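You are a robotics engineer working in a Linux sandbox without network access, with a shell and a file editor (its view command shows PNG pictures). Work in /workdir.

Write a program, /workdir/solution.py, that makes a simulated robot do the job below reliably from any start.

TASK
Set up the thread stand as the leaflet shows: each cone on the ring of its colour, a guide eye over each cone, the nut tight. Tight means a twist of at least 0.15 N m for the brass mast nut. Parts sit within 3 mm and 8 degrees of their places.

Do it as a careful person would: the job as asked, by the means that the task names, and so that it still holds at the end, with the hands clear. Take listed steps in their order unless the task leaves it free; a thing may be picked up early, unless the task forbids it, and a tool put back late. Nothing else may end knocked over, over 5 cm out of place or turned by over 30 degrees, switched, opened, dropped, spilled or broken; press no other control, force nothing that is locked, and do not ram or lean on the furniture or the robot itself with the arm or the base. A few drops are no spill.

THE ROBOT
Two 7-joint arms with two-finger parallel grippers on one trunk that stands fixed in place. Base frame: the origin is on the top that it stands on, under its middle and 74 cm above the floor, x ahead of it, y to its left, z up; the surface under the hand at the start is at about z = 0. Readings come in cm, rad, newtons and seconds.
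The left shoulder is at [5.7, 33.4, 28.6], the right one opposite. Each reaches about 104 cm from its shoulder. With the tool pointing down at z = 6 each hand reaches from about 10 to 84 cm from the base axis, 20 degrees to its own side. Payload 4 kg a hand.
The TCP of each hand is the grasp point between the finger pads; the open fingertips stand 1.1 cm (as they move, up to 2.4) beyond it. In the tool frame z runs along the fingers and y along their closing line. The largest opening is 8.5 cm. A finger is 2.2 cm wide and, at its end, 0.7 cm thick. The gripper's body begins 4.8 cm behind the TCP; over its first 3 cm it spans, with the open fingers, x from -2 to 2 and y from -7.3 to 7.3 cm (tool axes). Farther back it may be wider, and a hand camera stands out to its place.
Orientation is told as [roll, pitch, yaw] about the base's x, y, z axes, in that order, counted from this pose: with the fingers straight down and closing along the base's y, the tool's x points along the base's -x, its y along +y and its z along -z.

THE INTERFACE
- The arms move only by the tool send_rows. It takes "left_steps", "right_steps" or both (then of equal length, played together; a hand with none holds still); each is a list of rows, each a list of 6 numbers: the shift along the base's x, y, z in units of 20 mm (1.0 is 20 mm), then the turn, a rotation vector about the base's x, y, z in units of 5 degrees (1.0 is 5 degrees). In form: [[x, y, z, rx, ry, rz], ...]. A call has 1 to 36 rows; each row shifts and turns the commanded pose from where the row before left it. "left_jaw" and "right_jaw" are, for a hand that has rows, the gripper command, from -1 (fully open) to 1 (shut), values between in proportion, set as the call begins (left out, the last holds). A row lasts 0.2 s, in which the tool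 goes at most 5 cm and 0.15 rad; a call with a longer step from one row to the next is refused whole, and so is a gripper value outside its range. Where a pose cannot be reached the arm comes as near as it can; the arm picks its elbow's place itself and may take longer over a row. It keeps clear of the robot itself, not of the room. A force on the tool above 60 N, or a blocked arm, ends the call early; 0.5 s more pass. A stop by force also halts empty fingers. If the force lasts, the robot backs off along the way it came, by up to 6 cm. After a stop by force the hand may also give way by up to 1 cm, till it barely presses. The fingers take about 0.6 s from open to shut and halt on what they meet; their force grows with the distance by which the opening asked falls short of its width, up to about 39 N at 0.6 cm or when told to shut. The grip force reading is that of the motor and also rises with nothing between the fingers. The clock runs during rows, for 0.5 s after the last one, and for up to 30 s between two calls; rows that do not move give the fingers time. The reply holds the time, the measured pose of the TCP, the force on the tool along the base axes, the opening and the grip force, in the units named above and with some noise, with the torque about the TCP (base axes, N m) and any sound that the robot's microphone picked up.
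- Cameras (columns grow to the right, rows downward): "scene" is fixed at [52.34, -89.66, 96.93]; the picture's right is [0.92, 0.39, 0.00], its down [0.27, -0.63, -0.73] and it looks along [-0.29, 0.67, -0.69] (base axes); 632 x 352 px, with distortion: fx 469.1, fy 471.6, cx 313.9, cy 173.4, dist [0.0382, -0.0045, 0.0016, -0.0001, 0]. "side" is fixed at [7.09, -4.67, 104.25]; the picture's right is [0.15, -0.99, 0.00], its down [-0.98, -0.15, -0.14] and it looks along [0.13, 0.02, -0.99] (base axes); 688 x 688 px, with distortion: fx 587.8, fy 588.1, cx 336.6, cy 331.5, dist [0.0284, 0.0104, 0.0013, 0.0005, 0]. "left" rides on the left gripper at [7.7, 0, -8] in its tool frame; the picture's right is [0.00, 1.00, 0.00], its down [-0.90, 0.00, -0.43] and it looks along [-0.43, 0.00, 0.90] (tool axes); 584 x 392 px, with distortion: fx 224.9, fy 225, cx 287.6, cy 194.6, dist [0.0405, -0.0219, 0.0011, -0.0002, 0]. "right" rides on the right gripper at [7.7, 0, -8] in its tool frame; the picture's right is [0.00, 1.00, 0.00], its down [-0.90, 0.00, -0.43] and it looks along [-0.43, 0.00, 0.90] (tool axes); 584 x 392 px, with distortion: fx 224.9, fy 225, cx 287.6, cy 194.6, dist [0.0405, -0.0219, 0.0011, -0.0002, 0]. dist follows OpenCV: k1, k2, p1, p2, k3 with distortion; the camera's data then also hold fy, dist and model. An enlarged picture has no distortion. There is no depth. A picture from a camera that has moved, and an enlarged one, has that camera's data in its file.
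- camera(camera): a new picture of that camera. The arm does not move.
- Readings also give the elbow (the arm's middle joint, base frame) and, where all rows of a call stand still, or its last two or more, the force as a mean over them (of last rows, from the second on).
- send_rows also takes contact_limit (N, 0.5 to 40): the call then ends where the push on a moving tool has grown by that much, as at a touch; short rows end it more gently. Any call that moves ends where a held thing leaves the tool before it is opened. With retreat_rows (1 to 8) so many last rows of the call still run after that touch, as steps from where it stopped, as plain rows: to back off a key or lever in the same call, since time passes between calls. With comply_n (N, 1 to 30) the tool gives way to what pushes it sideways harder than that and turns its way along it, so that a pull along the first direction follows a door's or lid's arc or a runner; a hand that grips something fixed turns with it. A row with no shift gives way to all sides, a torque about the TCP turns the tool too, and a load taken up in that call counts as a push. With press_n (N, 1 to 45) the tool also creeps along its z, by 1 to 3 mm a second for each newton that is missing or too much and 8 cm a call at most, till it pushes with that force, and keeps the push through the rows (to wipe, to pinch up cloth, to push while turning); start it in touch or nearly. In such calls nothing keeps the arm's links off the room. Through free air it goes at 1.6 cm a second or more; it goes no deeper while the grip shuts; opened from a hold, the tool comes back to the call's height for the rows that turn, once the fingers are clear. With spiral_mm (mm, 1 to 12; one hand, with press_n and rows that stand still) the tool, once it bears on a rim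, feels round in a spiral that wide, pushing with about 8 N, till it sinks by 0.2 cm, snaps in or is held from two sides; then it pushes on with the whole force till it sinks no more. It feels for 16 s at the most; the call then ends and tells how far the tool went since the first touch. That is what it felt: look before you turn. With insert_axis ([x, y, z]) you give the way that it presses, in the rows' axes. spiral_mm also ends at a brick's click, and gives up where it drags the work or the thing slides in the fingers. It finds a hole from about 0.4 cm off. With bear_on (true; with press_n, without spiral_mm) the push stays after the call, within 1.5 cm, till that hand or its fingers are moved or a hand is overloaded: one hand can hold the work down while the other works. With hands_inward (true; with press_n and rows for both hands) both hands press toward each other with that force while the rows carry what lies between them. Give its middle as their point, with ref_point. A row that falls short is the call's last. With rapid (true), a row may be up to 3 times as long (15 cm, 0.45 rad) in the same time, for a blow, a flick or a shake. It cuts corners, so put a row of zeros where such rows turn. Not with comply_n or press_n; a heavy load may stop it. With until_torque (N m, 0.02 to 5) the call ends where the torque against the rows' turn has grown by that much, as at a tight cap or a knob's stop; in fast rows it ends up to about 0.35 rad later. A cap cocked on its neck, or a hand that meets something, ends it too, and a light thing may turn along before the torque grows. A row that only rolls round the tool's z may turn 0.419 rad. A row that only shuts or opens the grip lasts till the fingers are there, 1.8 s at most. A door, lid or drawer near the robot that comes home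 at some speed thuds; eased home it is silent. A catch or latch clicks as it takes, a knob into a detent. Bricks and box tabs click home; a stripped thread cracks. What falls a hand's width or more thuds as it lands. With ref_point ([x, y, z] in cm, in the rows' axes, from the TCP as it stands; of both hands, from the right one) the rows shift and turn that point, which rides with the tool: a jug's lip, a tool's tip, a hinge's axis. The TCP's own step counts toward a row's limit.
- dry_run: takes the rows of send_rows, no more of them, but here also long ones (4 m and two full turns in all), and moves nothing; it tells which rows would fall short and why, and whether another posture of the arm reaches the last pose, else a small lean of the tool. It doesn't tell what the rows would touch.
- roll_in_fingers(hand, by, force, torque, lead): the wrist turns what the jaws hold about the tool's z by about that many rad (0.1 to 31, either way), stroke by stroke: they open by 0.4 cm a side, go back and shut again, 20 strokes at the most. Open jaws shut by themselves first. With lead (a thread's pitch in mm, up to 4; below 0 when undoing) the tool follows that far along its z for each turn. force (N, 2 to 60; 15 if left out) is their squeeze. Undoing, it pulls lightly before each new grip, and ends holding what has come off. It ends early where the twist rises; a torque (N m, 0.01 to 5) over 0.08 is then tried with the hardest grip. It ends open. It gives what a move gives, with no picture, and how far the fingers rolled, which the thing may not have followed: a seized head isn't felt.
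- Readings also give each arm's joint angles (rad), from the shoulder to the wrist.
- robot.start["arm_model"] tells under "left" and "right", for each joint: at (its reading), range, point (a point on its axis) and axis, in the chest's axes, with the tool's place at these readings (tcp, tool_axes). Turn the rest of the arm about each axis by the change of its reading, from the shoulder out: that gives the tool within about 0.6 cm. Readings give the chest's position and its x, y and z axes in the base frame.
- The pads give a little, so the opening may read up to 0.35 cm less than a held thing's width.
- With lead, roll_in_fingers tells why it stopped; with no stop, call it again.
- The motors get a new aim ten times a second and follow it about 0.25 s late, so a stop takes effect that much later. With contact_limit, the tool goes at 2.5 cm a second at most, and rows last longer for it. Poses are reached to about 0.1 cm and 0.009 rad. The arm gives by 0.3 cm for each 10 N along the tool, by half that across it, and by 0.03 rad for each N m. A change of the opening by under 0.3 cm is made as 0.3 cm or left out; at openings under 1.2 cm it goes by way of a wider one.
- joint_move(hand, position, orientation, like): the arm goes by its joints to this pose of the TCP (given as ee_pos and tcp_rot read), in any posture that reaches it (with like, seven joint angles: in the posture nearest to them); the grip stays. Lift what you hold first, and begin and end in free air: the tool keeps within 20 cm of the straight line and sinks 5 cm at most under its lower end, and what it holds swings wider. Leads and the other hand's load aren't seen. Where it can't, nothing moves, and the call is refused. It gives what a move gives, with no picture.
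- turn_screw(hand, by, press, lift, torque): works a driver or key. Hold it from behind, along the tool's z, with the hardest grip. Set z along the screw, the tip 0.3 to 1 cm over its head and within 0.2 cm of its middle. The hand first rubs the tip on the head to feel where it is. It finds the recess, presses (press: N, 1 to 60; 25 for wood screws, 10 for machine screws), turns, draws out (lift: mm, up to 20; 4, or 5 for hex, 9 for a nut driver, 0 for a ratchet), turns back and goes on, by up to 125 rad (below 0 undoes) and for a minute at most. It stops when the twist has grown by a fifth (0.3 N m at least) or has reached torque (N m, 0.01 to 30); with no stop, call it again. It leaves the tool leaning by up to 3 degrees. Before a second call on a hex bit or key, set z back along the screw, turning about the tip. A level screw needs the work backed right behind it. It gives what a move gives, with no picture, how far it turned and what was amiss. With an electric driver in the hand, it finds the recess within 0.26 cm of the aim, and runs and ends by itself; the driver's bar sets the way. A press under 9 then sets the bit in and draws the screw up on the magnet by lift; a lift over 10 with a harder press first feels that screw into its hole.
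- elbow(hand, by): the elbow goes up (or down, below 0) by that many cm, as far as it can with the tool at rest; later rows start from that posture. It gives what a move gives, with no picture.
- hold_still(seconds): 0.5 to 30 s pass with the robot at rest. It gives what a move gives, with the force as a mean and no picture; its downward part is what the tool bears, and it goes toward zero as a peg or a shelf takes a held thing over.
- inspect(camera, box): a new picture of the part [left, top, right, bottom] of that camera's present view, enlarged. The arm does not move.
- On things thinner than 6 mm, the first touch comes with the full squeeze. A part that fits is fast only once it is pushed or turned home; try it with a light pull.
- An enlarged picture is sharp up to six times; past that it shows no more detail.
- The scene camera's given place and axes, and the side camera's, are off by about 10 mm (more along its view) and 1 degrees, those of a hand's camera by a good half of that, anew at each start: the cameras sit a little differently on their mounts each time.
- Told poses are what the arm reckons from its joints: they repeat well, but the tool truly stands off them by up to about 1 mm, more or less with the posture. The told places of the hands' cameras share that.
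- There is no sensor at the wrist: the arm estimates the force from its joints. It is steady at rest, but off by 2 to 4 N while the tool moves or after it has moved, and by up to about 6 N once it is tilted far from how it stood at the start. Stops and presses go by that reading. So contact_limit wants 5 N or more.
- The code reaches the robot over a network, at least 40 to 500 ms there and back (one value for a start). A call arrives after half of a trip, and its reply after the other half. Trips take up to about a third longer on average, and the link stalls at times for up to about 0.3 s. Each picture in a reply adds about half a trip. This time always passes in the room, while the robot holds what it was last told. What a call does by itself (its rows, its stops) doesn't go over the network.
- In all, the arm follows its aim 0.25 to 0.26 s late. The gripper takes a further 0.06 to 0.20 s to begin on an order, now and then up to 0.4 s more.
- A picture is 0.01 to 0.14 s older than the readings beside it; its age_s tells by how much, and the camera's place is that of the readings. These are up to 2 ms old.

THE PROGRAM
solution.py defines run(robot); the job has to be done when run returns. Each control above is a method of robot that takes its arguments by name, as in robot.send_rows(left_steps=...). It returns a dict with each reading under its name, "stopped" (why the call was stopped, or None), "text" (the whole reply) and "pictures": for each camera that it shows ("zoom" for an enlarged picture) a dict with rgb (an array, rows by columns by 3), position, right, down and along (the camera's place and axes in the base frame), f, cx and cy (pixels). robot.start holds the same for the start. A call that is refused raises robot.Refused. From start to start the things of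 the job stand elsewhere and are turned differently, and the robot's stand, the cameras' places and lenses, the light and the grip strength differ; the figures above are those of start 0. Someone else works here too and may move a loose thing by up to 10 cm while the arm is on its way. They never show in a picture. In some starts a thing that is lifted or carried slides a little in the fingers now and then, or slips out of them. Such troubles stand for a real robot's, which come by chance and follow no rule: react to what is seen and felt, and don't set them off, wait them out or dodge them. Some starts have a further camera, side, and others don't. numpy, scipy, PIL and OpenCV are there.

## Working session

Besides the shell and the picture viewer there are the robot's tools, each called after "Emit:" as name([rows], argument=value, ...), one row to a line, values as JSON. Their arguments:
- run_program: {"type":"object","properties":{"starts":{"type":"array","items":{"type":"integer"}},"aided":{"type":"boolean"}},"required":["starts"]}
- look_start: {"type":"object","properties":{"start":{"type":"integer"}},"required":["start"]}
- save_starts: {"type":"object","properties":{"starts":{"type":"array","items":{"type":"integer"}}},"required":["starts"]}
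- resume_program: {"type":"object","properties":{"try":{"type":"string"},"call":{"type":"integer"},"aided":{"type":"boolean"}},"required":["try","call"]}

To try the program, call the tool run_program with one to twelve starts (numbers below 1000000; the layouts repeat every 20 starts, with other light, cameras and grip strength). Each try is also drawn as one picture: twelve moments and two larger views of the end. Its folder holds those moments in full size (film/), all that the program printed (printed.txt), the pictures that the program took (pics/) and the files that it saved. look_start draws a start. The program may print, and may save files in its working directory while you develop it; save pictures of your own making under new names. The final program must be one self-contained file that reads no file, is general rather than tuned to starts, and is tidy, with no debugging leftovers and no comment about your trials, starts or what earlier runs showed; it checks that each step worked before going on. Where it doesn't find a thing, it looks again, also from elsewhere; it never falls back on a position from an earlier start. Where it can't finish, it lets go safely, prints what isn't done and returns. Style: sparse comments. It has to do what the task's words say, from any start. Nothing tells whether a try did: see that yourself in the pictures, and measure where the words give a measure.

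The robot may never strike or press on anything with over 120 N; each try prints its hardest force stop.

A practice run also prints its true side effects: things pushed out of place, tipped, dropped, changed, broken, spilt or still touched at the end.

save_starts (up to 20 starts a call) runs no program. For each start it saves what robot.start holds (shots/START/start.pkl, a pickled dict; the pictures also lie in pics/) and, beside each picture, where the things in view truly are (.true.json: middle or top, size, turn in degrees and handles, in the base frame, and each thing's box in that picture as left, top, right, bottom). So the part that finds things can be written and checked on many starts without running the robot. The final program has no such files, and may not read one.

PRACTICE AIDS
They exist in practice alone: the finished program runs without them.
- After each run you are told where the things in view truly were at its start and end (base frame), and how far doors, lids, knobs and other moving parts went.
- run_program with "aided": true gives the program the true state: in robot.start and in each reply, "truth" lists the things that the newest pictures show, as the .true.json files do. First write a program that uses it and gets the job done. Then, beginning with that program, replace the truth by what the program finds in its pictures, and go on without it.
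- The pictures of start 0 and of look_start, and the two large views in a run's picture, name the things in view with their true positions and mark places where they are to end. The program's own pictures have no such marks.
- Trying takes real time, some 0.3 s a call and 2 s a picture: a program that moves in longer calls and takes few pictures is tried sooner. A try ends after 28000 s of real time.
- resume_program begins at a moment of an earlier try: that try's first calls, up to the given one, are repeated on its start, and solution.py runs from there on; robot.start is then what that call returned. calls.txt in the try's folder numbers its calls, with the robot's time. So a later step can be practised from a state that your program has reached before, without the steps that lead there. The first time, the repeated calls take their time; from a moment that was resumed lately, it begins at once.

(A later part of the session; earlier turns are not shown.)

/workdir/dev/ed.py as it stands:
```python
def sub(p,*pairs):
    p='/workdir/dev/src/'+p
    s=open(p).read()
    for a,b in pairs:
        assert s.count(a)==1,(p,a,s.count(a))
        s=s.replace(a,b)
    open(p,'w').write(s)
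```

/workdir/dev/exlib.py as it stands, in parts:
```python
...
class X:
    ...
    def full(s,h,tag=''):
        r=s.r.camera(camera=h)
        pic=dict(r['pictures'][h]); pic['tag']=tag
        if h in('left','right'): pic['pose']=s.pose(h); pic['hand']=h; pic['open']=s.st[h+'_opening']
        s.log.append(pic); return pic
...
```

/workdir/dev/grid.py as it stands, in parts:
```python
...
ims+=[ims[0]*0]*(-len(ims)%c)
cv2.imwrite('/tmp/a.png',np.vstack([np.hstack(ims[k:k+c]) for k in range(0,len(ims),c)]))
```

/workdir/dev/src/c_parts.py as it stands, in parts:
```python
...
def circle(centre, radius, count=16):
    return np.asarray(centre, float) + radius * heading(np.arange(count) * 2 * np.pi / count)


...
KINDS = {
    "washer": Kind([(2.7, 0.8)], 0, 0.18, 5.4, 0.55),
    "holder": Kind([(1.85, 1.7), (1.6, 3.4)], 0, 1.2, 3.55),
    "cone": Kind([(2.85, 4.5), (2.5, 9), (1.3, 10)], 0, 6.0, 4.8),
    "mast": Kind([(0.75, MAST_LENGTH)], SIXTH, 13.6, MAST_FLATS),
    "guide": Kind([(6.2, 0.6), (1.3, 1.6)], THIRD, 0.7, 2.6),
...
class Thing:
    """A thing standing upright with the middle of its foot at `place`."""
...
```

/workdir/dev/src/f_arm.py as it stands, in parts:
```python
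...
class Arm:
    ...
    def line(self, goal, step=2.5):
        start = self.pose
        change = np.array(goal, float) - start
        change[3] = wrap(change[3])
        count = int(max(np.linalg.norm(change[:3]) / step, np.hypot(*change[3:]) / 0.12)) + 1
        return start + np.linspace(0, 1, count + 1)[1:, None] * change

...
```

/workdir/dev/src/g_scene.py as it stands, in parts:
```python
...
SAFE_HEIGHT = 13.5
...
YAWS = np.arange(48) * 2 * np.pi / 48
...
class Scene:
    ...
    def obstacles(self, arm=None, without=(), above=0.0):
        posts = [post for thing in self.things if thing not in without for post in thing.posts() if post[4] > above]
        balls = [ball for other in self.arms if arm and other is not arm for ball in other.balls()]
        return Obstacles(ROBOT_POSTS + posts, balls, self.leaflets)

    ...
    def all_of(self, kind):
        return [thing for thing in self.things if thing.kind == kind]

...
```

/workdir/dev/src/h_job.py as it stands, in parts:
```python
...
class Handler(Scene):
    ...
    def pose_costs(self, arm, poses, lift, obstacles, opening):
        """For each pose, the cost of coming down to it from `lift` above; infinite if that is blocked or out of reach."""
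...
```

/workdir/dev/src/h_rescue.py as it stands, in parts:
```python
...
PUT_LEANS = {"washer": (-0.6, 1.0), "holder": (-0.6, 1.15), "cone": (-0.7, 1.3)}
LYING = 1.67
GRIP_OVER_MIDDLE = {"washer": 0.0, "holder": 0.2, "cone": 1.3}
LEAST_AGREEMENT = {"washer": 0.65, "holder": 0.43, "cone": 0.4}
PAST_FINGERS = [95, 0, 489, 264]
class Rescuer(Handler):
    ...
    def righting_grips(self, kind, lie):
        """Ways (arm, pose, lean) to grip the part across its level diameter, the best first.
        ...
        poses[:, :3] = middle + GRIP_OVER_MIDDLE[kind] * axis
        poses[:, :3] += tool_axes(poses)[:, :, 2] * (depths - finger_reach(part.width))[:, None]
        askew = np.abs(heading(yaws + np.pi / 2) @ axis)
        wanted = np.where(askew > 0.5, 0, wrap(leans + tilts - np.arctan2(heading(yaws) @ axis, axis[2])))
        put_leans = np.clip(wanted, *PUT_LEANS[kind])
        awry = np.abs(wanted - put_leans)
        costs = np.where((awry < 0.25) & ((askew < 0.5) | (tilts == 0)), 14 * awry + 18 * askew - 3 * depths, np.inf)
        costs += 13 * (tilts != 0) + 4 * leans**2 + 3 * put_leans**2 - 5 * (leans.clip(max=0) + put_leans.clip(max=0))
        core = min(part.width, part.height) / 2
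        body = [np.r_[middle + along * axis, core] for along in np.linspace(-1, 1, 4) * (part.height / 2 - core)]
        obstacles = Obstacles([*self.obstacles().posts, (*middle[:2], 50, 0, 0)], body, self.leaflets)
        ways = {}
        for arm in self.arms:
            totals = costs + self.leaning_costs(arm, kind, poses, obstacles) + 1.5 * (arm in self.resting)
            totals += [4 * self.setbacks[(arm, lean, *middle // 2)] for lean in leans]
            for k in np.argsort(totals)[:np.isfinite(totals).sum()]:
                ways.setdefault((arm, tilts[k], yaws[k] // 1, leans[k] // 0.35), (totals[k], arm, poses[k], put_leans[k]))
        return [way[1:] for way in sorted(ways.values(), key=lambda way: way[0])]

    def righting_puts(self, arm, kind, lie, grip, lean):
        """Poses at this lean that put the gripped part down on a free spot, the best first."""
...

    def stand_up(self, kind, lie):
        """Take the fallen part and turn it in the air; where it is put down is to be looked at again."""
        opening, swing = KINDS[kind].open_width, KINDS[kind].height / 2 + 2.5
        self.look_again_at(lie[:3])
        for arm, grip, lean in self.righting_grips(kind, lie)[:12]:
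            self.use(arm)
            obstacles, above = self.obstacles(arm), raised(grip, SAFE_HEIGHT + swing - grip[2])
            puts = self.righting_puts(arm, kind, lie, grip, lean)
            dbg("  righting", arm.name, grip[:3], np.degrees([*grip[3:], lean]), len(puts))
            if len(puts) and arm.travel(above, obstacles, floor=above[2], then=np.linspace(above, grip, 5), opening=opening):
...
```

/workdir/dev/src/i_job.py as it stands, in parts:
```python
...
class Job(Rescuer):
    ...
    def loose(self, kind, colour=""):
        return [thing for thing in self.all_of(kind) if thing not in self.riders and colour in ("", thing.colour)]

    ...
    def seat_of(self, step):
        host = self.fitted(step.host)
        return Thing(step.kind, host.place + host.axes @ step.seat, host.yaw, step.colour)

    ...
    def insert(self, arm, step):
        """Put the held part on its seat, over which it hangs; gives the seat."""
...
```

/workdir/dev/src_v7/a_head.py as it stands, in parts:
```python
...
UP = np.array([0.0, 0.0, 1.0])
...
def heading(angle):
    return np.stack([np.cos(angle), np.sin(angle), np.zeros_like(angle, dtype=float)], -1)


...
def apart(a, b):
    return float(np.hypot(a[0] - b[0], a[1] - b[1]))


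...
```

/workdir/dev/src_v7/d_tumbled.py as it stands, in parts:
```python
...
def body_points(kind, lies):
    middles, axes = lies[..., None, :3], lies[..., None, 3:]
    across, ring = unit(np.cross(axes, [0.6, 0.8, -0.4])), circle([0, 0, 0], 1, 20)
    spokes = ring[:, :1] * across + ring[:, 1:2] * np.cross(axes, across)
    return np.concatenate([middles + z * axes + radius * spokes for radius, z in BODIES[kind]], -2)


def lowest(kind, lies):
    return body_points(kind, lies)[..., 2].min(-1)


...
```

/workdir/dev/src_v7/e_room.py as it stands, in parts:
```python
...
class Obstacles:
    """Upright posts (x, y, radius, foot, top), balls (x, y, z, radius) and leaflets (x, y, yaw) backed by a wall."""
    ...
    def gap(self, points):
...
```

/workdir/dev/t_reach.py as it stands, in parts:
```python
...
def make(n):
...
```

View /workdir/runs/027_start369/film.png

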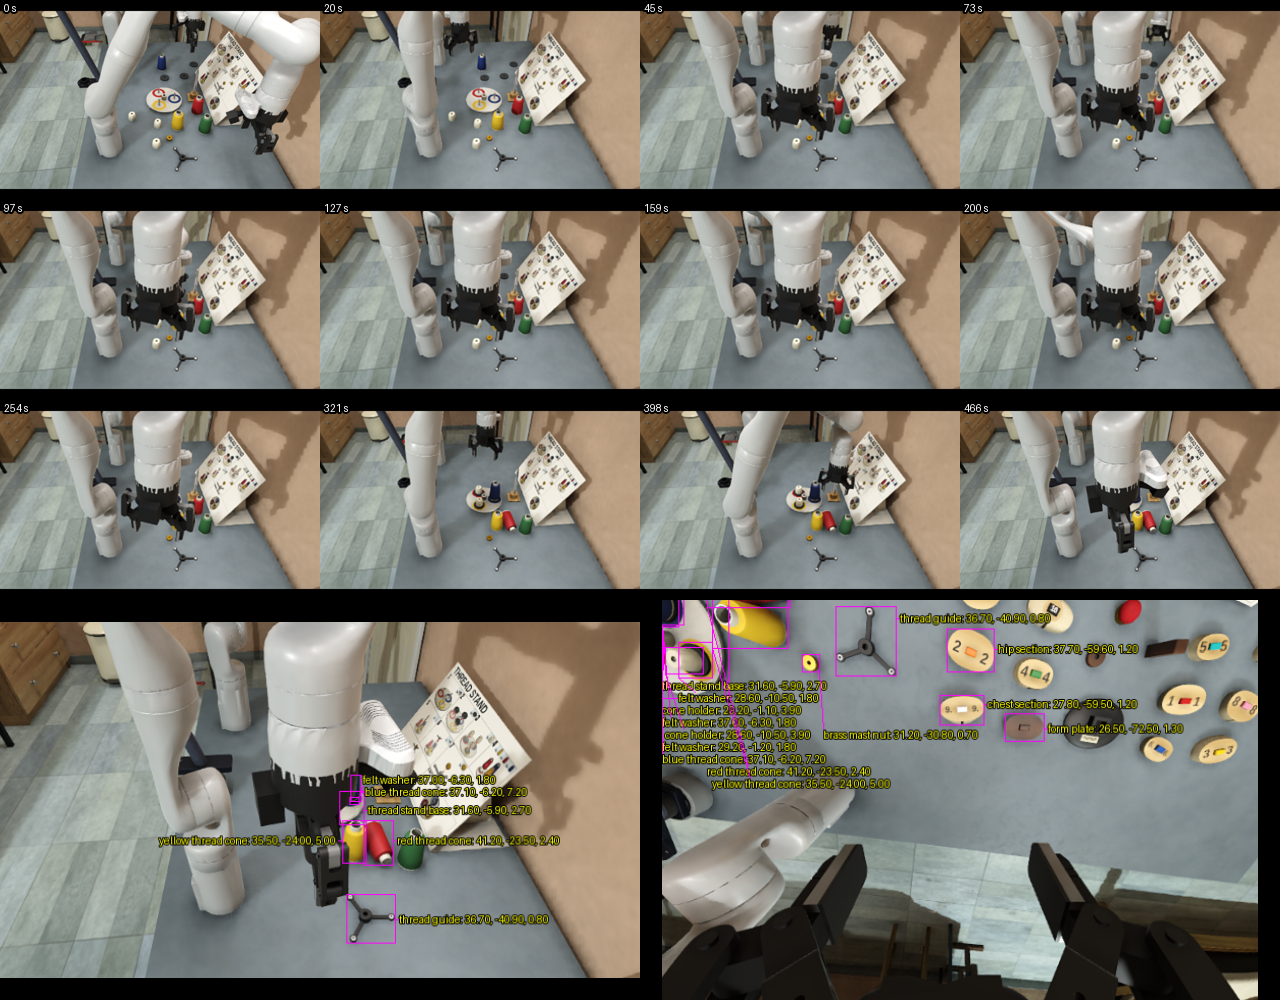

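```bash
cd /workdir; ls runs/027_start369 runs/027_start369/film; ls runs/027_start369/pics | tail -5; cat dev/src/y_dbg.py; cat dev/z_exp_rescue.py
```

```text
runs/027_start369:
calls.txt
film
film.png
pics
printed.txt
solution.py

runs/027_start369/film:
00_0s.png
01_20s.png
02_45s.png
03_73s.png
04_97s.png
05_127s.png
06_159s.png
07_200s.png
08_254s.png
09_321s.png
10_398s.png
11_466s.png
512_zoom.png
515_zoom.json
515_zoom.png
518_zoom.json
518_zoom.png


import pickle, time, builtins, traceback
_LOG = open("dbg.txt", "w")
_ST = dict(truth=[], n=0, calls=0, t0=time.time())
def dbg(*a):
    builtins.print(*[np.array2string(np.asarray(x, float), precision=2, suppress_small=True, separator=",", max_line_width=999).replace(" ", "") if isinstance(x, np.ndarray) else x for x in a], file=_LOG, flush=True)
KEEP = False
def FEAT(*a): pass
def DRY(arm, reply):
    if "fall short" in reply["text"]: dbg("    dry", arm.name, reply["text"][reply["text"].find("("):][:120])
def SPY(robot):
    class Rec:
        Refused = robot.Refused; start = robot.start
        def __getattr__(s, k):
            def f(**kw):
                _ST["calls"] += 1
                r = getattr(robot, k)(**kw)
                if r.get("truth") and r.get("pictures"): _ST["truth"] = r["truth"]; _watch(r)
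                _ST["last"] = r
                return r
            return f
    _ST["truth"] = _ST["first"] = robot.start.get("truth") or []
    _ST["known"] = [(t["name"], t["centre"]) for t in _ST["first"]]
    return Rec()
def _watch(r):
    for t in r["truth"]:
        c = np.array(t["centre"])
        if any(t["name"].endswith(v) for v in _NAMES.values()) and not any(n == t["name"] and np.linalg.norm(c - p) < 0.5 for n, p in _ST["known"]):
            if c[2] - t["size"][2] / 2 < 1.0 or t["tilt"] > 8: dbg("TRUTH new place", t["name"], c, "tilt", t["tilt"], "yaw", t["yaw"], "c%d" % _ST["calls"])
            _ST["known"].append((t["name"], c))
def FINAL(job): return ""
_NAMES = {'washer': 'felt washer', 'holder': 'cone holder', 'cone': 'thread cone', 'guide': 'thread guide', 'nut': 'brass mast nut', 'block': 'mast block', 'base': 'stand base', 'mast': 'stand mast'}
def TRUE(thing, frame):
    tag = "#%d c%d" % (_ST["n"], _ST["calls"])
    ts = [t for t in _ST["truth"] if t["name"].endswith(_NAMES[thing.kind])]
    if not ts: return tag
    mid = frame.points(np.array([[0, 0, {"base": 2.7}.get(thing.kind, KINDS[thing.kind].height / 2)]]))[0]
    t = min(ts, key=lambda t: np.linalg.norm(mid - t["centre"]))
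    return tag + " true-err " + str(np.round(mid - t["centre"], 2).tolist()) + (" %.1f" % np.degrees(wrap(frame.yaw - np.radians(t["yaw"] + 90), KINDS[thing.kind].period)) if KINDS[thing.kind].period else "")
def TRUE_LEAFLET(l):
    ts = [t for t in _ST["first"] + _ST["truth"] if t["name"] == "leaflet"]
    if not ts: return ""
    t = min(ts, key=lambda t: apart(t["centre"], l)); yaw = np.radians(t["yaw"] + 90); c = np.array(t["centre"]) - 9.65 * heading(yaw)
    return "true-err " + str(np.round(np.array(l) - [c[0], c[1], yaw], 2).tolist())
def SHOW(views, visible, fitted, edges):
    _ST["n"] += 1
    pickle.dump(dict(views=[dict({k: x for k, x in vars(v).items() if k != "rgb"}, png=cv2.imencode(".png", v.rgb.round().astype(np.uint8))[1]) for v in views], place=fitted.place, axes=fitted.axes, rows=visible, match=fitted.match), open("fit%03d.pkl" % _ST["n"], "wb")) if KEEP else None
    for i, (v, rows, (pts, px, n)) in enumerate(zip(views, visible, edges)):
        im = v.rgb.clip(0, 255).astype(np.uint8).copy()
        for u in v.project(fitted.points(rows[:, :3])): cv2.circle(im, tuple(np.round(u * 16).astype(int)), 18, (0, 120, 255), -1, cv2.LINE_AA, 4)
        uv = v.project(fitted.points(pts))
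        for u, r in zip(uv, ((uv - px) * n).sum(1)): cv2.circle(im, tuple(np.round(u * 16).astype(int)), 20, (0, 255, 0) if abs(r) < 1.2 else (255, 0, 0), -1, cv2.LINE_AA, 4)
        cv2.imwrite("fit%03d%s.jpg" % (_ST["n"], "ab"[i]), im[:, :, ::-1])
def PEEK(job, arm, tag):
    _ST["n"] += 1
    v = arm.look_at(arm.place + 2 * arm.axes[:, 2], 5)
    cv2.imwrite("fit%03da.jpg" % _ST["n"], v.rgb.clip(0, 255).astype(np.uint8)[:, :, ::-1])
    dbg("  peek", tag, "#%d c%d" % (_ST["n"], _ST["calls"]), [(t["name"][-6:], t["centre"], t["yaw"]) for t in _ST["truth"] if apart(t["centre"], arm.place) < 3])
def DROP(job, arm, thing):
    dbg("DROP", thing.kind, arm.place, _ST["last"]["text"][-300:])
    for k in range(2):
        _ST["n"] += 1
        v = arm.picture() if k == 0 else View(job.rig.call("camera", camera="scene")["pictures"]["scene"])
        cv2.imwrite("fit%03da.jpg" % _ST["n"], v.rgb.clip(0, 255).astype(np.uint8)[:, :, ::-1]); dbg("  picture #%d" % _ST["n"])

def _pack(v): return dict({k: x for k, x in vars(v).items() if k != "rgb"}, png=cv2.imencode(".png", v.rgb.round().clip(0, 255).astype(np.uint8))[1])
def LIE(job, step, place, overview, views, found):
    _ST["n"] += 1
    ts = [t for t in _ST["truth"] if t["name"].endswith(_NAMES[step.kind]) and t["name"].startswith(step.colour)]
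    t = min(ts, key=lambda t: apart(t["centre"], place)) if ts else None
    lie, score = found[0] if found else (np.r_[place, 0, 0, 1], 0)
    dbg("  LIE", str(step), lie[:3], "tilt %.0f az %.0f score %.2f views %d" % (np.degrees(np.arccos(lie[5])), np.degrees(np.arctan2(lie[4], lie[3])), score, len(views)), "#%d c%d" % (_ST["n"], _ST["calls"]),
        *(("true-err", lie[:3] - t["centre"], "tilt", t["tilt"]) if t else ()))
    pickle.dump(dict(kind=step.kind, colour=step.colour, place=place, full=_pack(overview), near=[_pack(v) for v in views], true=t, truth=_ST["truth"], things=[_plain(t) for t in job.things], leaflets=job.leaflets, lie=lie, score=score), open("lie%03d.pkl" % _ST["n"], "wb"))
    ims = []
    for v in views:
        im = v.rgb.clip(0, 255).astype(np.uint8).copy()
        for j, u in enumerate(v.project(body_points(step.kind, lie))): cv2.circle(im, tuple(np.round(u * 16).astype(int)), 24, (0, 255, 0) if j < 20 else (255, 0, 255), -1, cv2.LINE_AA, 4)
        ims.append(cv2.resize(im, (292, 196)))
    if ims: cv2.imwrite("fit%03da.jpg" % _ST["n"], np.hstack(ims)[:, :, ::-1])
_SAVED = None
def _plain(t): return None if t is None else dict(vars(t))
def STATE(job, step):
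    dbg("STEP", str(step), job.rig.readings["t"], "c%d" % _ST["calls"], "real %.0f" % (time.time() - _ST["t0"]))
    idx = lambda t: job.things.index(t) if t in job.things else None
    pickle.dump(dict(things=[_plain(t) for t in job.things], base=idx(job.base), parts=[(idx(s.part), s.colour) for s in job.steps], leaflets=job.leaflets, extra={k: getattr(job, k) for k in ("way_out", "scanned", "vacated", "last_seen", "lost_at", "tight", "base_in_doubt")}, arm=job.arm.name, calls=_ST["calls"],
                     arms=[(a.mount, a.calibrated, a.aim, a.aim_axes, a in job.resting, {k: v for k, v in a.lens.items() if k != "rgb"}) for a in job.arms]), open("state%d.pkl" % _ST["calls"], "wb"))
def RESTORED(): return bool(_SAVED)
def RESTORE(job):
    if not _SAVED: return False
    import base64
    d = pickle.loads(base64.b64decode(_SAVED))
    job.things = [Thing(**t) for t in d["things"]]; job.base = job.things[d["base"]]; job.leaflets = d["leaflets"]; _ST["calls"] = d["calls"]
    for s, (i, c) in zip(job.steps, d["parts"]): s.part, s.colour = None if i is None else job.things[i], c
    for a, (m, c, aim, ax, r, lens) in zip(job.arms, d["arms"]):
        a.mount, a.calibrated, a.aim, a.aim_axes, a.lens = m, c, aim, ax, dict(lens, rgb=np.zeros((392, 584, 3)))
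        if r: job.resting.add(a)
        if a.name == d["arm"]: job.arm = a
    vars(job).update(d["extra"]); job.riders = [s.part for s in job.steps if s.part]
    return True


def _drop(job, rng, kind, where):
    things = job.loose(kind); things = [t for t in things if t.colour != "green"]
    thing = things[rng.integers(len(things))]
    if where == "table":
        spots = job.free_spots(thing); gaps = job.obstacles(without=[thing]).gap(np.array([s.place for s in spots]) + 0.3 * UP)
        spots = [s for s, g in zip(spots, gaps) if g > 5] or spots
    else:
        r = rng.uniform(*{"base": (2, 7), "edge": (8, 10.5)}[where])
        spots = [Thing(kind, job.base.place + r * heading(a) + 5.5 * UP) for a in rng.uniform(0, 7, 6)]
    first = {"washer": 0, "holder": -0.38, "cone": 0}[kind] * (where == "table")
    for spot in spots[:8]:
        ways = job.transfers(thing, spot, LEANS[np.abs(LEANS - first) < 0.02]) or job.transfers(thing, spot)
        if ways: break
    arm = job.pick(thing, ways)
    job.carry(arm, spot, 7 if where == "table" else rng.uniform(1, 4))
    if where == "table":
        for lean in (1.0, 0.8, -0.8):
            goal = arm.pose; goal[4] = lean; goal[2] -= 3
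            if not arm.falls_short(arm.line(goal)) and job.obstacles(arm, [thing]).clearance(arm.line(goal), 8.5).min() > 0.5:
                arm.slide(goal); break
    at = arm.place
    job.held = None; job.things.remove(thing)
    goal = arm.pose; goal[:3] += 0.8 * heading(rng.uniform(0, 7))
    arm.follow([goal, goal, goal], 8.5); arm.resync(); arm.shift_to(25); job.way_out = 0
    job.rig.call("hold_still", seconds=3)
    return thing, at
def run(robot):
    job = Job(SPY(robot)); job.first_glance(); job.keep_at(job.get_ready); job.scanned = []
    rng = np.random.default_rng(int(abs(robot.start["left_ee_pos"][0]) * 100))
    job.keep_at(job.fit_part, job.steps[0])
    plan = [("cone", "table"), ("holder", "table"), ("washer", "base"), ("holder", "base"), ("cone", "table"), ("washer", "edge"), ("holder", "table"), ("cone", "base")]
    for kind, where in plan:
        try:
            job.recover()
            thing, at = _drop(job, rng, kind, where)
            job.look_again_at(at * [1, 1, 0])
            step = next(s for s in job.steps if not s.part and (s.kind, s.colour) == (kind, thing.colour))
            dbg("DROPPED", kind, where, at, "c%d" % _ST["calls"], "real %.0f" % (time.time() - _ST["t0"]))
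            for k in range(4):
                try:
                    job.recover(); job.take_stock(step)
                    if kind not in job.missing(): break
                except Trouble as trouble:
                    dbg("TROUBLE", trouble)
            dbg("RESULT", kind, where, "ok" if kind not in job.missing() else "FAILED", "after", k, "j", *[a.read("joint angles")[4:6] for a in job.arms])
            if kind in job.missing(): break
        except Exception as e:
            dbg("EXC", traceback.format_exc()[-600:])
            if not isinstance(e, Trouble): break
    job.keep_at(job.clear_hands)
```

```bash
cd /workdir; ls runs | sed 's/_start.*//' | sort | uniq -c | tr '\n' ' '; echo; grep -H "^DROP " runs/*/dbg.txt | sed 's/runs\///; s/\/dbg.txt:DROP//' | awk '{print $1,$2,$3}' | column -c 200; echo; grep -l "def _drop" runs/*/solution.py | sed 's/runs\///; s/_start.*//' | sort -u | tr '\n' ' '; grep -H slipped runs/027*/printed.txt
```

```text
      1 002       1 003       1 004       1 005       3 006       8 007       1 008       1 009       1 010       1 011       1 012       6 013       9 014       3 015      10 016      12 017      10 018      12 019      10 020      12 021       8 022       4 023       1 024       6 025      12 026      12 027 

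022 023 025 runs/027_start366/printed.txt:Trying again: the cone slipped out of the fingers.
runs/027_start367/printed.txt:Trying again: the washer slipped out of the fingers.
runs/027_start368/printed.txt:Trying again: the washer slipped out of the fingers.
runs/027_start369/printed.txt:Trying again: the cone slipped out of the fingers.
runs/027_start370/printed.txt:Trying again: the nut slipped out of the fingers.
runs/027_start372/printed.txt:Trying again: the cone slipped out of the fingers.bash: column: command not found
```

```bash
cd /workdir; grep -B8 -A3 "^DROP" runs/026_start350/dbg.txt | sed 's/miss \[[^]]*\] \[[^]]*\] //; s/ sag .* j \[[^]]*\]//' | cut -c1-220; ls runs/026_start350/film; tail -5 runs/026_start350/printed.txt; cat dev/t_right.py
```

```text
    move left [47.46,-9.45,23.41,1.9,0.] F [1.2,0.2,-0.2] o 2.81  
    move left [47.46,-9.45,16.86,1.9,0.] F [0.9,-1.4,0.2] o 2.81  
    move left [47.46,-9.45,16.86,1.9,-0.] F [2.,-0.4,0.5] o 1.19  
  gripped 1.19 29.9
    move left [47.45,-9.45,21.36,1.9,0.] F [0.6,0.6,-1.4] o 1.19  
  hold mast [0.06,0.01,-0.] [-8.6,-9.75,-0.03] sq 1.20 match 0.93 #103 c278
    let down [6.5,6.5,6.5,8.5,11.5,14.5,15.5,15.5,15.5,15.5,13.5,11.7,8.8,5.9]
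    move left [20.11,-5.81,21.95,1.75,0.01] F [0.1,-0.8,0.3] o 0.19 stopped in row 8 (left hand): the held thing left the tool; the commanded pose is now the measured one 
DROP mast [26.13,-8.15,31.59] 3.7, -33.69, 70.61]
left joints allow a turn about the tool's z of: [3.665, -3.491]
chest position: [-0.02, -0.01, 28.59]
chest axes: [[1.0, 0.0, 0.0], [0.0, 1.0, 0.0], [0.0, 0.0, 1.0]]
00_0s.png
01_22s.png
02_44s.png
03_86s.png
04_114s.png
05_152s.png
06_191s.png
07_242s.png
08_307s.png
09_413s.png
10_515s.png
11_609s.png
Trying again: the mast is not where it was.
Trying again: the mast is not where it was.
Trying again: the mast is not where it was.
Giving up: too many attempts failed.
Not done: fitting the mast, fitting the guide, fitting the nut, tightening the nut, setting the guide's eyes over the cones.
import sys; sys.path.insert(0,'/workdir/dev')
from t_reach import *
for f in sys.argv[1:]:
    e=pickle.load(open(glob.glob('/workdir/runs/'+f)[0],'rb')); n=int(f.split('/')[0][-3:])%20
    job=make(n); job.things=[Thing(**t) for t in e['things']]; job.leaflets=e['leaflets']; job.base=job.all_of('base')[0]
    print(f,e['lie'])
    for arm,grip,lean in job.righting_grips(e['kind'],e['lie'])[:6]: print('   ',arm.name,grip[:3],np.degrees([*grip[3:],lean]),len(job.righting_puts(arm,e['kind'],e['lie'],grip,lean)))
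```

```bash
cd /workdir; for f in runs/0{06,07,13,14,15,16,17,18,19,20,21,26}*/dbg.txt; do grep -H "^DROP " $f | sed 's/runs\///; s/\/dbg.txt:DROP//' | awk '{printf "%s %s %s | ", $1,$2,$3}'; done; echo; for r in 016 017 018 019 020 021 026; do echo -n "$r: "; grep -l "slipped" runs/${r}_*/printed.txt | wc -l; done; cat dev/t_reach.py; ls runs/026_start350/pics | tail -3; grep -n "" runs/026_start350/calls.txt | sed -n '279,286p' | cut -c1-200
```

```text
014_start14 cone [32.85,-28.29,20.46] | 014_start4 washer [13.5,11.43,5.75] | 014_start6 cone [38.03,8.31,11.68] | 014_start7 washer [25.76,13.67,5.73] | 014_start9 washer [22.67,8.5,16.41] | 015_start0 washer [24.76,34.66,5.91] | 016_start202 washer [26.06,11.28,15.78] | 016_start202 cone [46.79,-3.86,11.61] | 016_start204 washer [13.48,11.29,5.08] | 016_start205 washer [35.42,15.73,15.76] | 016_start205 washer [30.23,40.54,15.91] | 016_start205 cone [49.56,16.41,21.76] | 016_start211 washer [14.36,23.05,5.86] | 016_start214 cone [40.79,-2.42,12.19] | 016_start214 guide [35.44,-38.72,16.85] | 016_start218 cone [43.58,-4.84,25.59] | 016_start219 washer [1.3,-16.42,31.83] | 016_start219 guide [26.27,-43.71,11.24] | 016_start219 guide [26.25,-43.41,6.87] | 017_start223 washer [28.19,25.46,15.78] | 017_start229 washer [34.13,13.14,7.96] | 017_start236 washer [6.3,21.15,4.51] | 017_start236 holder [19.16,-17.44,17.04] | 018_start223 washer [21.42,1.42,6.06] | 018_start241 cone [46.21,4.23,12.65] | 018_start241 cone [45.93,4.08,12.72] | 019_start264 guide [30.32,-28.09,7.83] | 019_start269 cone [33.32,22.92,12.68] | 019_start274 cone [32.79,-28.24,12.62] | 019_start274 guide [11.71,-45.65,7.24] | 020_start293 washer [15.18,4.63,8.99] | 020_start298 washer [27.86,0.32,5.58] | 021_start320 washer [14.74,11.89,25.34] | 021_start322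 guide [34.91,-22.29,5.93] | 021_start324 cone [30.31,0.45,22.87] | 021_start326 washer [28.26,51.07,9.74] | 021_start326 cone [32.48,78.37,12.84] | 021_start326 guide [29.27,21.04,7.45] | 021_start329 cone [36.64,15.42,12.61] | 021_start330 washer [36.61,16.89,14.72] | 021_start330 washer [19.07,-0.86,9.14] | 021_start330 holder [34.63,-20.,9.06] | 021_start330 cone [28.22,-12.07,23.66] | 021_start331 holder [35.82,2.64,12.18] | 026_start350 mast [26.13,-8.15,31.59] | 026_start351 cone [31.76,-16.59,12.7] | 026_start352 washer [9.76,20.19,6.8] | 026_start352 cone [34.22,13.58,12.66] | 026_start353 cone [38.42,19.6,12.5] | 
016: 7
017: 3
018: 2
019: 3
020: 2
021: 7
026: 4
import sys,pickle,time; sys.path.insert(0,'/workdir/dev')
from data import *; from layouts import layout
S=src(); S.update(STATE=lambda *a:None); globals().update({k:v for k,v in S.items() if not k.startswith('__')})
NAMES={'felt washer':'washer','cone holder':'holder','thread cone':'cone','thread guide':'guide','brass mast nut':'nut','mast block':'block','stand base':'base','stand mast':'mast'}
class R:
    Refused=Exception
def make(n):
    r=R(); r.start=pickle.load(open('/workdir/shots/%d/start.pkl'%n,'rb')); job=Job(r); job.things=[]
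    for t in layout(n):
        k=next((v for a,v in NAMES.items() if t['name'].endswith(a)),None); yaw=np.radians(t['yaw']+90); c=np.array(t['centre'],float)
        if t['name']=='leaflet': job.leaflets=[(*(c-9.65*heading(yaw))[:2],yaw)]
        if k:
            p=c*[1,1,0]+(0.8*UP if k=='mast' else 0)
            if k=='guide': p=p-1.4*heading(yaw)
            job.things.append(Thing(k,p,yaw if KINDS[k].period else 0,t['name'].split()[0] if k=='cone' else ''))
    job.base=job.all_of('base')[0]
    for s,c in zip([s for s in job.steps if s.kind=='cone'],('blue','red','yellow')): s.colour=c
    return job
if __name__=='__main__':
  for n in map(int,sys.argv[1:]) if sys.argv[1:] else range(20):
    job=make(n); out=[]; t0=time.time()
    for step in job.steps:
        host=job.fitted(step.host); seat=Thing(step.kind,host.place+host.axes@step.seat,host.yaw,step.colour)
        leans=LEANS if step.host=='base' else LEANS[:1]
        options=[(t,job.transfers(t,seat,leans)) for t in job.loose(step.kind,step.colour)]
        thing,ways=min(options,key=lambda o:o[1][0][0] if o[1] else np.inf)
        if ways: out.append('%s%s%d/%.0f'%(step.kind[0],ways[0][1].name[0].upper(),round(np.degrees(ways[0][2])),ways[0][0]))
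        else:
            c=[(job.stance_costs(a,thing,l).min()+9*abs(l),a.name[0],round(np.degrees(l))) for a in job.arms for l in LEANS]
            out.append('%s:RELAY(%.0f,%s,%d)'%(step.kind,*min(c)))
        thing.place,thing.yaw=seat.place,seat.yaw; step.part=thing; job.riders.append(thing)
    print(n,' '.join(out),'%.0fs'%(time.time()-t0),flush=True)
474_zoom.png
479_zoom.json
479_zoom.png
279:279 410.4 s dry_run
280:280 412.8 s send_rows
281:281 413.0 s camera
282:282 413.4 s camera
283:283 415.1 s send_rows
284:284 415.3 s dry_run
285:285 416.6 s send_rows
286:286 416.8 s inspectgrep: runs/006*/dbg.txt: No such file or directory
```

View /workdir/runs/026_start350/film.png

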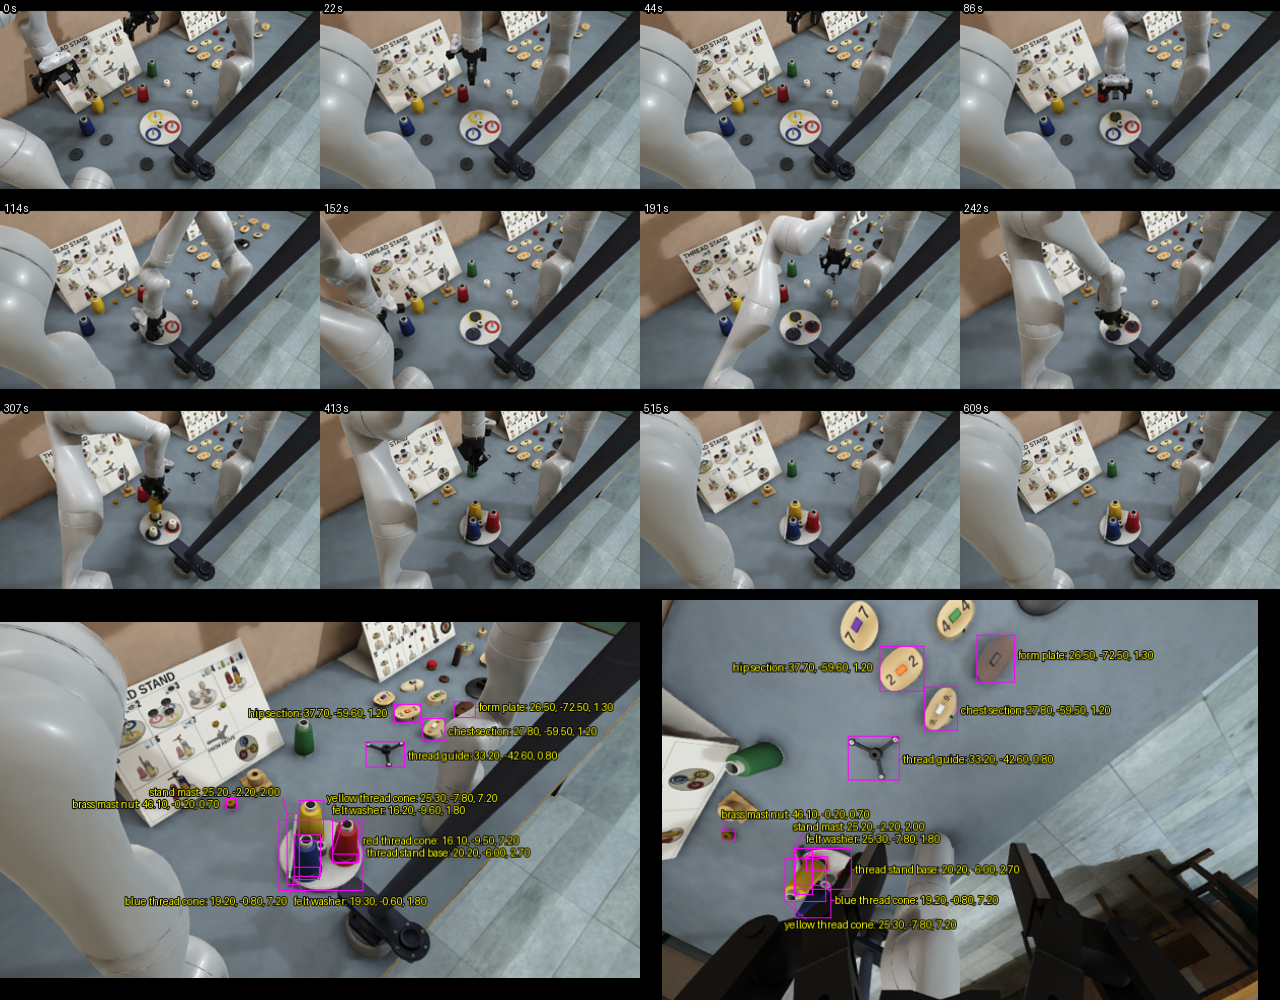

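```bash
cd /workdir/dev; nproc; cat > t_block.py <<'E'
import sys; sys.path.insert(0,'/workdir/dev')
from t_reach import *
from multiprocessing import Pool
def sample(job,rng,kind,start,seat):
    others=job.obstacles()
    for _ in range(200):
        p=start+(seat-start)*rng.uniform(0,1)**1.5*[1,1,0]+rng.normal(size=3)*[4,4,0]
        t={'cone':1.66,'holder':1.69}[kind]
        lie=np.r_[p[:2],0,heading(rng.uniform(0,7))*np.sin(t)+UP*np.cos(t)]
        lie[2]-=lowest(kind,lie)
        pts=body_points(kind,lie); pts=np.vstack([pts,(pts[:20]+pts[20:])/2])
        if others.gap(pts).min()>-0.1: return lie
def feasible(job,kind,lie):
    return any(len(job.righting_puts(a,kind,lie,g,l)) for a,g,l in job.righting_grips(kind,lie)[:12])
def one(n):
    job=make(n); rng=np.random.default_rng(n); out=[]
    for step in job.steps[:9]:
        seat=job.seat_of(step); thing=min(job.loose(step.kind,step.colour),key=lambda t:apart(t.place,seat.place))
        if step.kind=='cone':
            job.things.remove(thing); job.vacated.append(thing.place)
            for k in range(5):
                lie=sample(job,rng,step.kind,thing.place,seat.place)
                if lie is None: continue
                if feasible(job,step.kind,lie): out.append('ok'); continue
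                keep=job.things; job.things=[t for t in keep if t in job.riders or t.kind in('base','block','mast') or t.colour=='green']
                if feasible(job,step.kind,lie): out.append('loose')
                else:
                    k2=job.things; r=[]
                    for name,f in (('green',lambda t:t.colour=='green'),('mast',lambda t:t.kind in('block','mast')),('riders',lambda t:t in job.riders)):
                        job.things=[t for t in k2 if not f(t)]
                        if feasible(job,step.kind,lie): r.append(name)
                    out.append('/'.join(r) or 'other')
                job.things=keep
            job.things.append(thing)
        else: job.vacated.append(thing.place)
        thing.place,thing.yaw=seat.place,seat.yaw; step.part=thing; job.riders.append(thing)
    return out
if __name__=='__main__':
    print(Counter(x for o in Pool().map(one,range(20)) for x in o))
E
time OMP_NUM_THREADS=1 timeout 560 python3 t_block.py
```

```text
2
Counter({'ok': 292, 'loose': 3, 'other': 3, 'riders': 2})
real	0m35.894s
user	1m2.074s
sys	0m1.959s
```

```bash
cd /workdir/dev; sed -i 's/if others.gap(pts).min()>-0.1: return lie/if -0.1<others.gap(pts).min()<0.3: return lie/; s/range(200)/range(2000)/' t_block.py; time OMP_NUM_THREADS=1 timeout 560 python3 t_block.py
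```

```text
Counter({'ok': 267, 'riders': 11, 'loose': 7, 'other': 7, 'mast': 5, 'green': 2, 'mast/riders': 1})
real	0m33.488s
user	1m0.885s
sys	0m1.933s
```

```bash
cd /workdir/dev; cat > t_block2.py <<'E'
import sys; sys.path.insert(0,'/workdir/dev')
from t_block import *
def cases(n):
    job=make(n); rng=np.random.default_rng(n); out=[]
    for step in job.steps[:9]:
        seat=job.seat_of(step); thing=min(job.loose(step.kind,step.colour),key=lambda t:apart(t.place,seat.place))
        if step.kind in('cone','holder'):
            job.things.remove(thing); job.vacated.append(thing.place)
            for k in range(12 if step.kind=='cone' else 4):
                lie=sample(job,rng,step.kind,thing.place,seat.place)
                if lie is not None and not feasible(job,step.kind,lie):
                    out.append((n,step.kind,lie,[dict(vars(t)) for t in job.things],[job.things.index(t) for t in job.riders],list(job.vacated)))
            job.things.append(thing)
        else: job.vacated.append(thing.place)
        thing.place,thing.yaw=seat.place,seat.yaw; step.part=thing; job.riders.append(thing)
    return out
def load(c):
    n,kind,lie,things,riders,vac=c
    job=make(n); job.things=[Thing(**t) for t in things]; job.riders=[job.things[i] for i in riders]; job.base=job.all_of('base')[0]; job.vacated=vac
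    return job,kind,lie
if __name__=='__main__':
    cs=[x for o in Pool().map(cases,range(20)) for x in o]; pickle.dump(cs,open('/tmp/blocked.pkl','wb')); print(Counter(c[1] for c in cs))
    import cv2
    ims=[]
    for c in [c for c in cs if c[1]=='cone'][:48]:
        job,kind,lie=load(c); im=np.full((160,160,3),255,np.uint8); P=lambda p:tuple(((np.array(p[:2])-lie[:2])[::-1]*-4+80).astype(int))
        for x,y,r,f,t in job.obstacles().posts: cv2.circle(im,P((x,y)),int(r*4),(0,0,0) if t>8 else (170,170,170),1)
        for x,y,yaw in job.leaflets: cv2.line(im,P([x,y,0]+21*heading(yaw+np.pi/2)),P([x,y,0]-21*heading(yaw+np.pi/2)),(255,0,0),1)
        cv2.polylines(im,[cv2.convexHull(np.array([P(p) for p in body_points(kind,lie)]))],True,(0,0,255)); cv2.circle(im,P(lie[:3]+4.5*lie[3:]),4,(0,0,255))
        cv2.putText(im,'%d g%d'%(c[0],len(job.righting_grips(kind,lie))),(2,12),0,0.4,(0,120,0)); im[0]=im[:,0]=0; ims.append(im)
    ims+=[ims[0]*0]*(-len(ims)%8)
    cv2.imwrite('/tmp/a.png',np.vstack([np.hstack(ims[k:k+8]) for k in range(0,len(ims),8)]))
E
time OMP_NUM_THREADS=1 timeout 560 python3 t_block2.py
```

```text
Counter({'cone': 64, 'holder': 8})
real	2m45.959s
user	4m46.959s
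sys	0m12.562s
```

View /tmp/a.png

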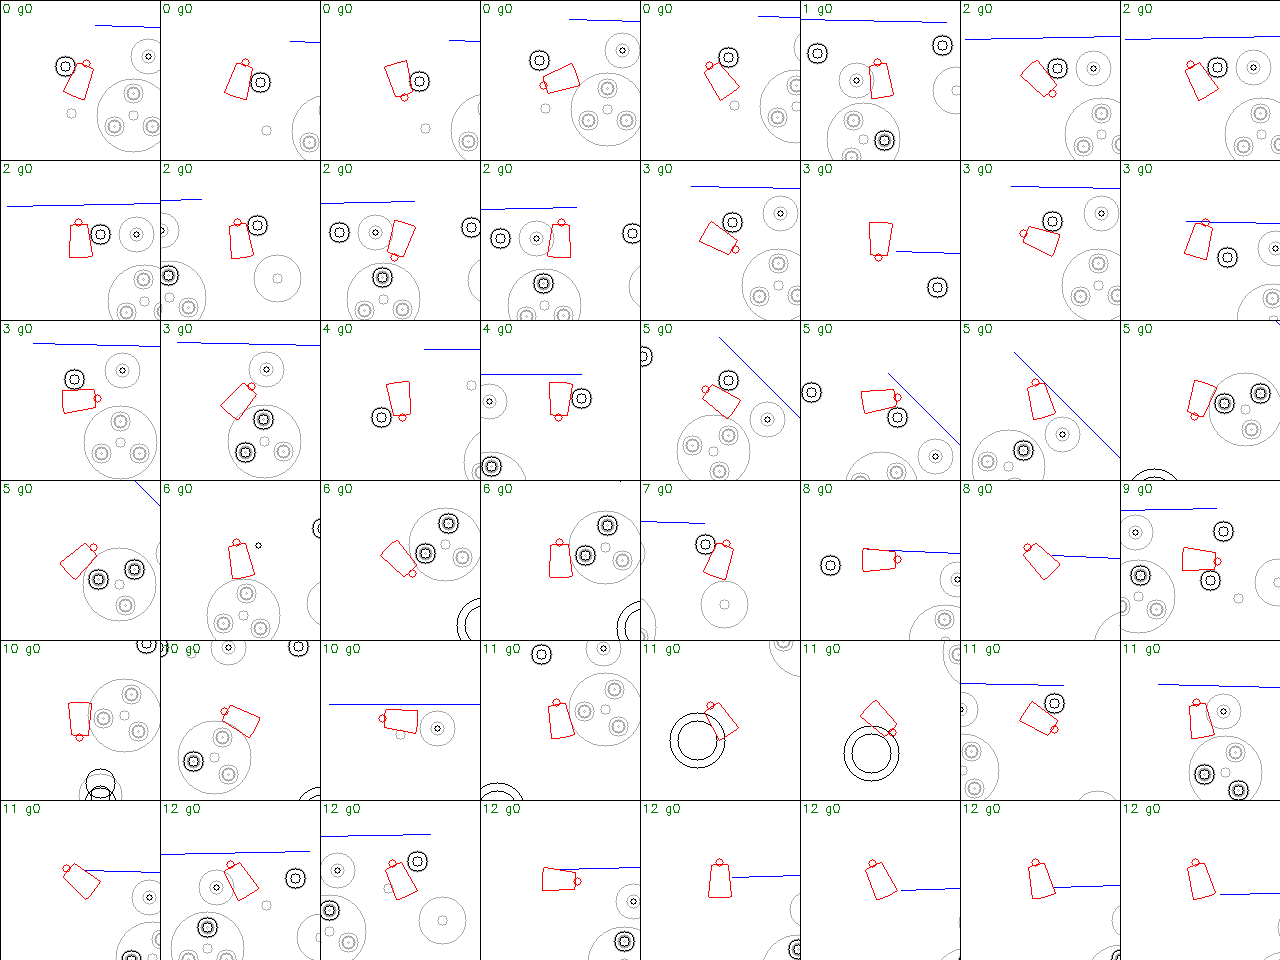

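```bash
cd /workdir/dev; python3 - <<'E'
from ed import sub
sub('d_tumbled.py',("""def lowest(kind, lies):""","""def body_balls(kind, lie):
    core = min(KINDS[kind].width, KINDS[kind].height) / 2
    return [np.r_[lie[:3] + along * lie[3:], core] for along in np.linspace(-1, 1, 4) * (KINDS[kind].height / 2 - core)]


def lowest(kind, lies):"""))
sub('h_rescue.py',("""        core = min(part.width, part.height) / 2
        body = [np.r_[middle + along * axis, core] for along in np.linspace(-1, 1, 4) * (part.height / 2 - core)]
        obstacles = Obstacles([*self.obstacles().posts, (*middle[:2], 50, 0, 0)], body, self.leaflets)
""","""        obstacles = Obstacles([*self.obstacles().posts, (*middle[:2], 50, 0, 0)], body_balls(kind, lie), self.leaflets)
"""),
("""    def stand_up(self, kind, lie):
""","""    def shoves(self, kind, lie):
        \"\"\"Ways (arm, start, end) to push a hemmed-in part toward the open with shut fingers, the best first.\"\"\"
        rims, obstacles, ways = body_points(kind, lie), self.obstacles(), []
        body = np.linspace(*np.split(rims, 2), 4).reshape(-1, 3)
        with_part = replace(obstacles, balls=body_balls(kind, lie))
        for course, length in product(np.arctan2(lie[4], lie[3]) + YAWS[::2], (3, 6)):
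            gaps = obstacles.gap(body + np.linspace(0, length, 7)[:, None, None] * heading(course)).min(1)
            if gaps.min() < min(gaps[0], 0.3) - 0.4:
                continue
            behind = lie[:3] + (((rims - lie[:3]) @ heading(course)).min() - STAND_OFF) * heading(course)
            starts = np.array([[*behind[:2], rims[:, 2].min() + 3.3, course + turn, 0] for turn in YAWS[::12]])
            shift = np.r_[(length + STAND_OFF - 1) * heading(course), 0, 0]
            for arm in self.arms:
                costs = np.max([self.pose_costs(arm, starts + share * shift, SAFE_HEIGHT, obstacles if share else with_part, 0)
                                for share in np.linspace(0, 1, 5)], 0)
                costs += 4 * self.setbacks[(arm, 0, *behind // 2)] - 4 * min(gaps[-1], 3) - length + 1.5 * (arm in self.resting)
                ways += [(cost, arm, start, start + shift) for cost, start in zip(costs, starts) if np.isfinite(cost)]
        return [way[1:] for way in sorted(ways, key=lambda way: way[0])]

    def stand_up(self, kind, lie):
"""),
("LYING = 1.67\n","LYING = 1.67\nSTAND_OFF = 2.8\n"))
E
cat > t_block3.py <<'E'
import sys; sys.path.insert(0,'/workdir/dev')
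from t_block2 import *
import cv2
def test(c):
    job,kind,lie=load(c); t0=time.time(); im=np.full((160,160,3),255,np.uint8); l0=lie.copy(); P=lambda p:tuple(((np.array(p[:2])-l0[:2])[::-1]*-4+80).astype(int))
    for x,y,r,f,t in job.obstacles().posts: cv2.circle(im,P((x,y)),int(r*4),(0,0,0) if t>8 else (170,170,170),1)
    for x,y,yaw in job.leaflets: cv2.line(im,P([x,y,0]+21*heading(yaw+np.pi/2)),P([x,y,0]-21*heading(yaw+np.pi/2)),(255,0,0),1)
    cv2.polylines(im,[cv2.convexHull(np.array([P(p) for p in body_points(kind,lie)]))],True,(0,0,255)); res='stuck'
    for k in range(3):
        w=job.shoves(kind,lie)
        if not w: res='none%d'%k; break
        arm,s,e=w[0]; d=e[:3]-s[:3]; lie=lie+np.r_[d*(1-(STAND_OFF-1)/np.linalg.norm(d)),0,0,0]
        cv2.arrowedLine(im,P(s),P(e),(0,150,0)); cv2.line(im,P(s-3*np.r_[heading(s[3]+np.pi/2),0,0]),P(s+3*np.r_[heading(s[3]+np.pi/2),0,0]),(200,0,200))
        if feasible(job,kind,lie): res='ok%d'%k; break
    cv2.putText(im,'%d %s %.1fs'%(c[0],res,time.time()-t0),(2,12),0,0.4,(0,120,0)); im[0]=im[:,0]=0
    return kind+res,im
if __name__=='__main__':
    r=Pool().map(test,pickle.load(open('/tmp/blocked.pkl','rb'))); print(Counter(a for a,b in r))
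    ims=[b for a,b in sorted(r,key=lambda x:'ok0' in x[0])][:48]
    cv2.imwrite('/tmp/a.png',np.vstack([np.hstack(ims[k:k+8]) for k in range(0,len(ims),8)]))
E
time OMP_NUM_THREADS=1 timeout 560 python3 t_block3.py
```

```text
Counter({'coneok0': 33, 'conenone0': 18, 'conenone1': 7, 'holdernone0': 7, 'conenone2': 2, 'coneok1': 2, 'coneok2': 1, 'conestuck': 1, 'holderok0': 1})
real	0m36.040s
user	1m4.862s
sys	0m0.524s
```

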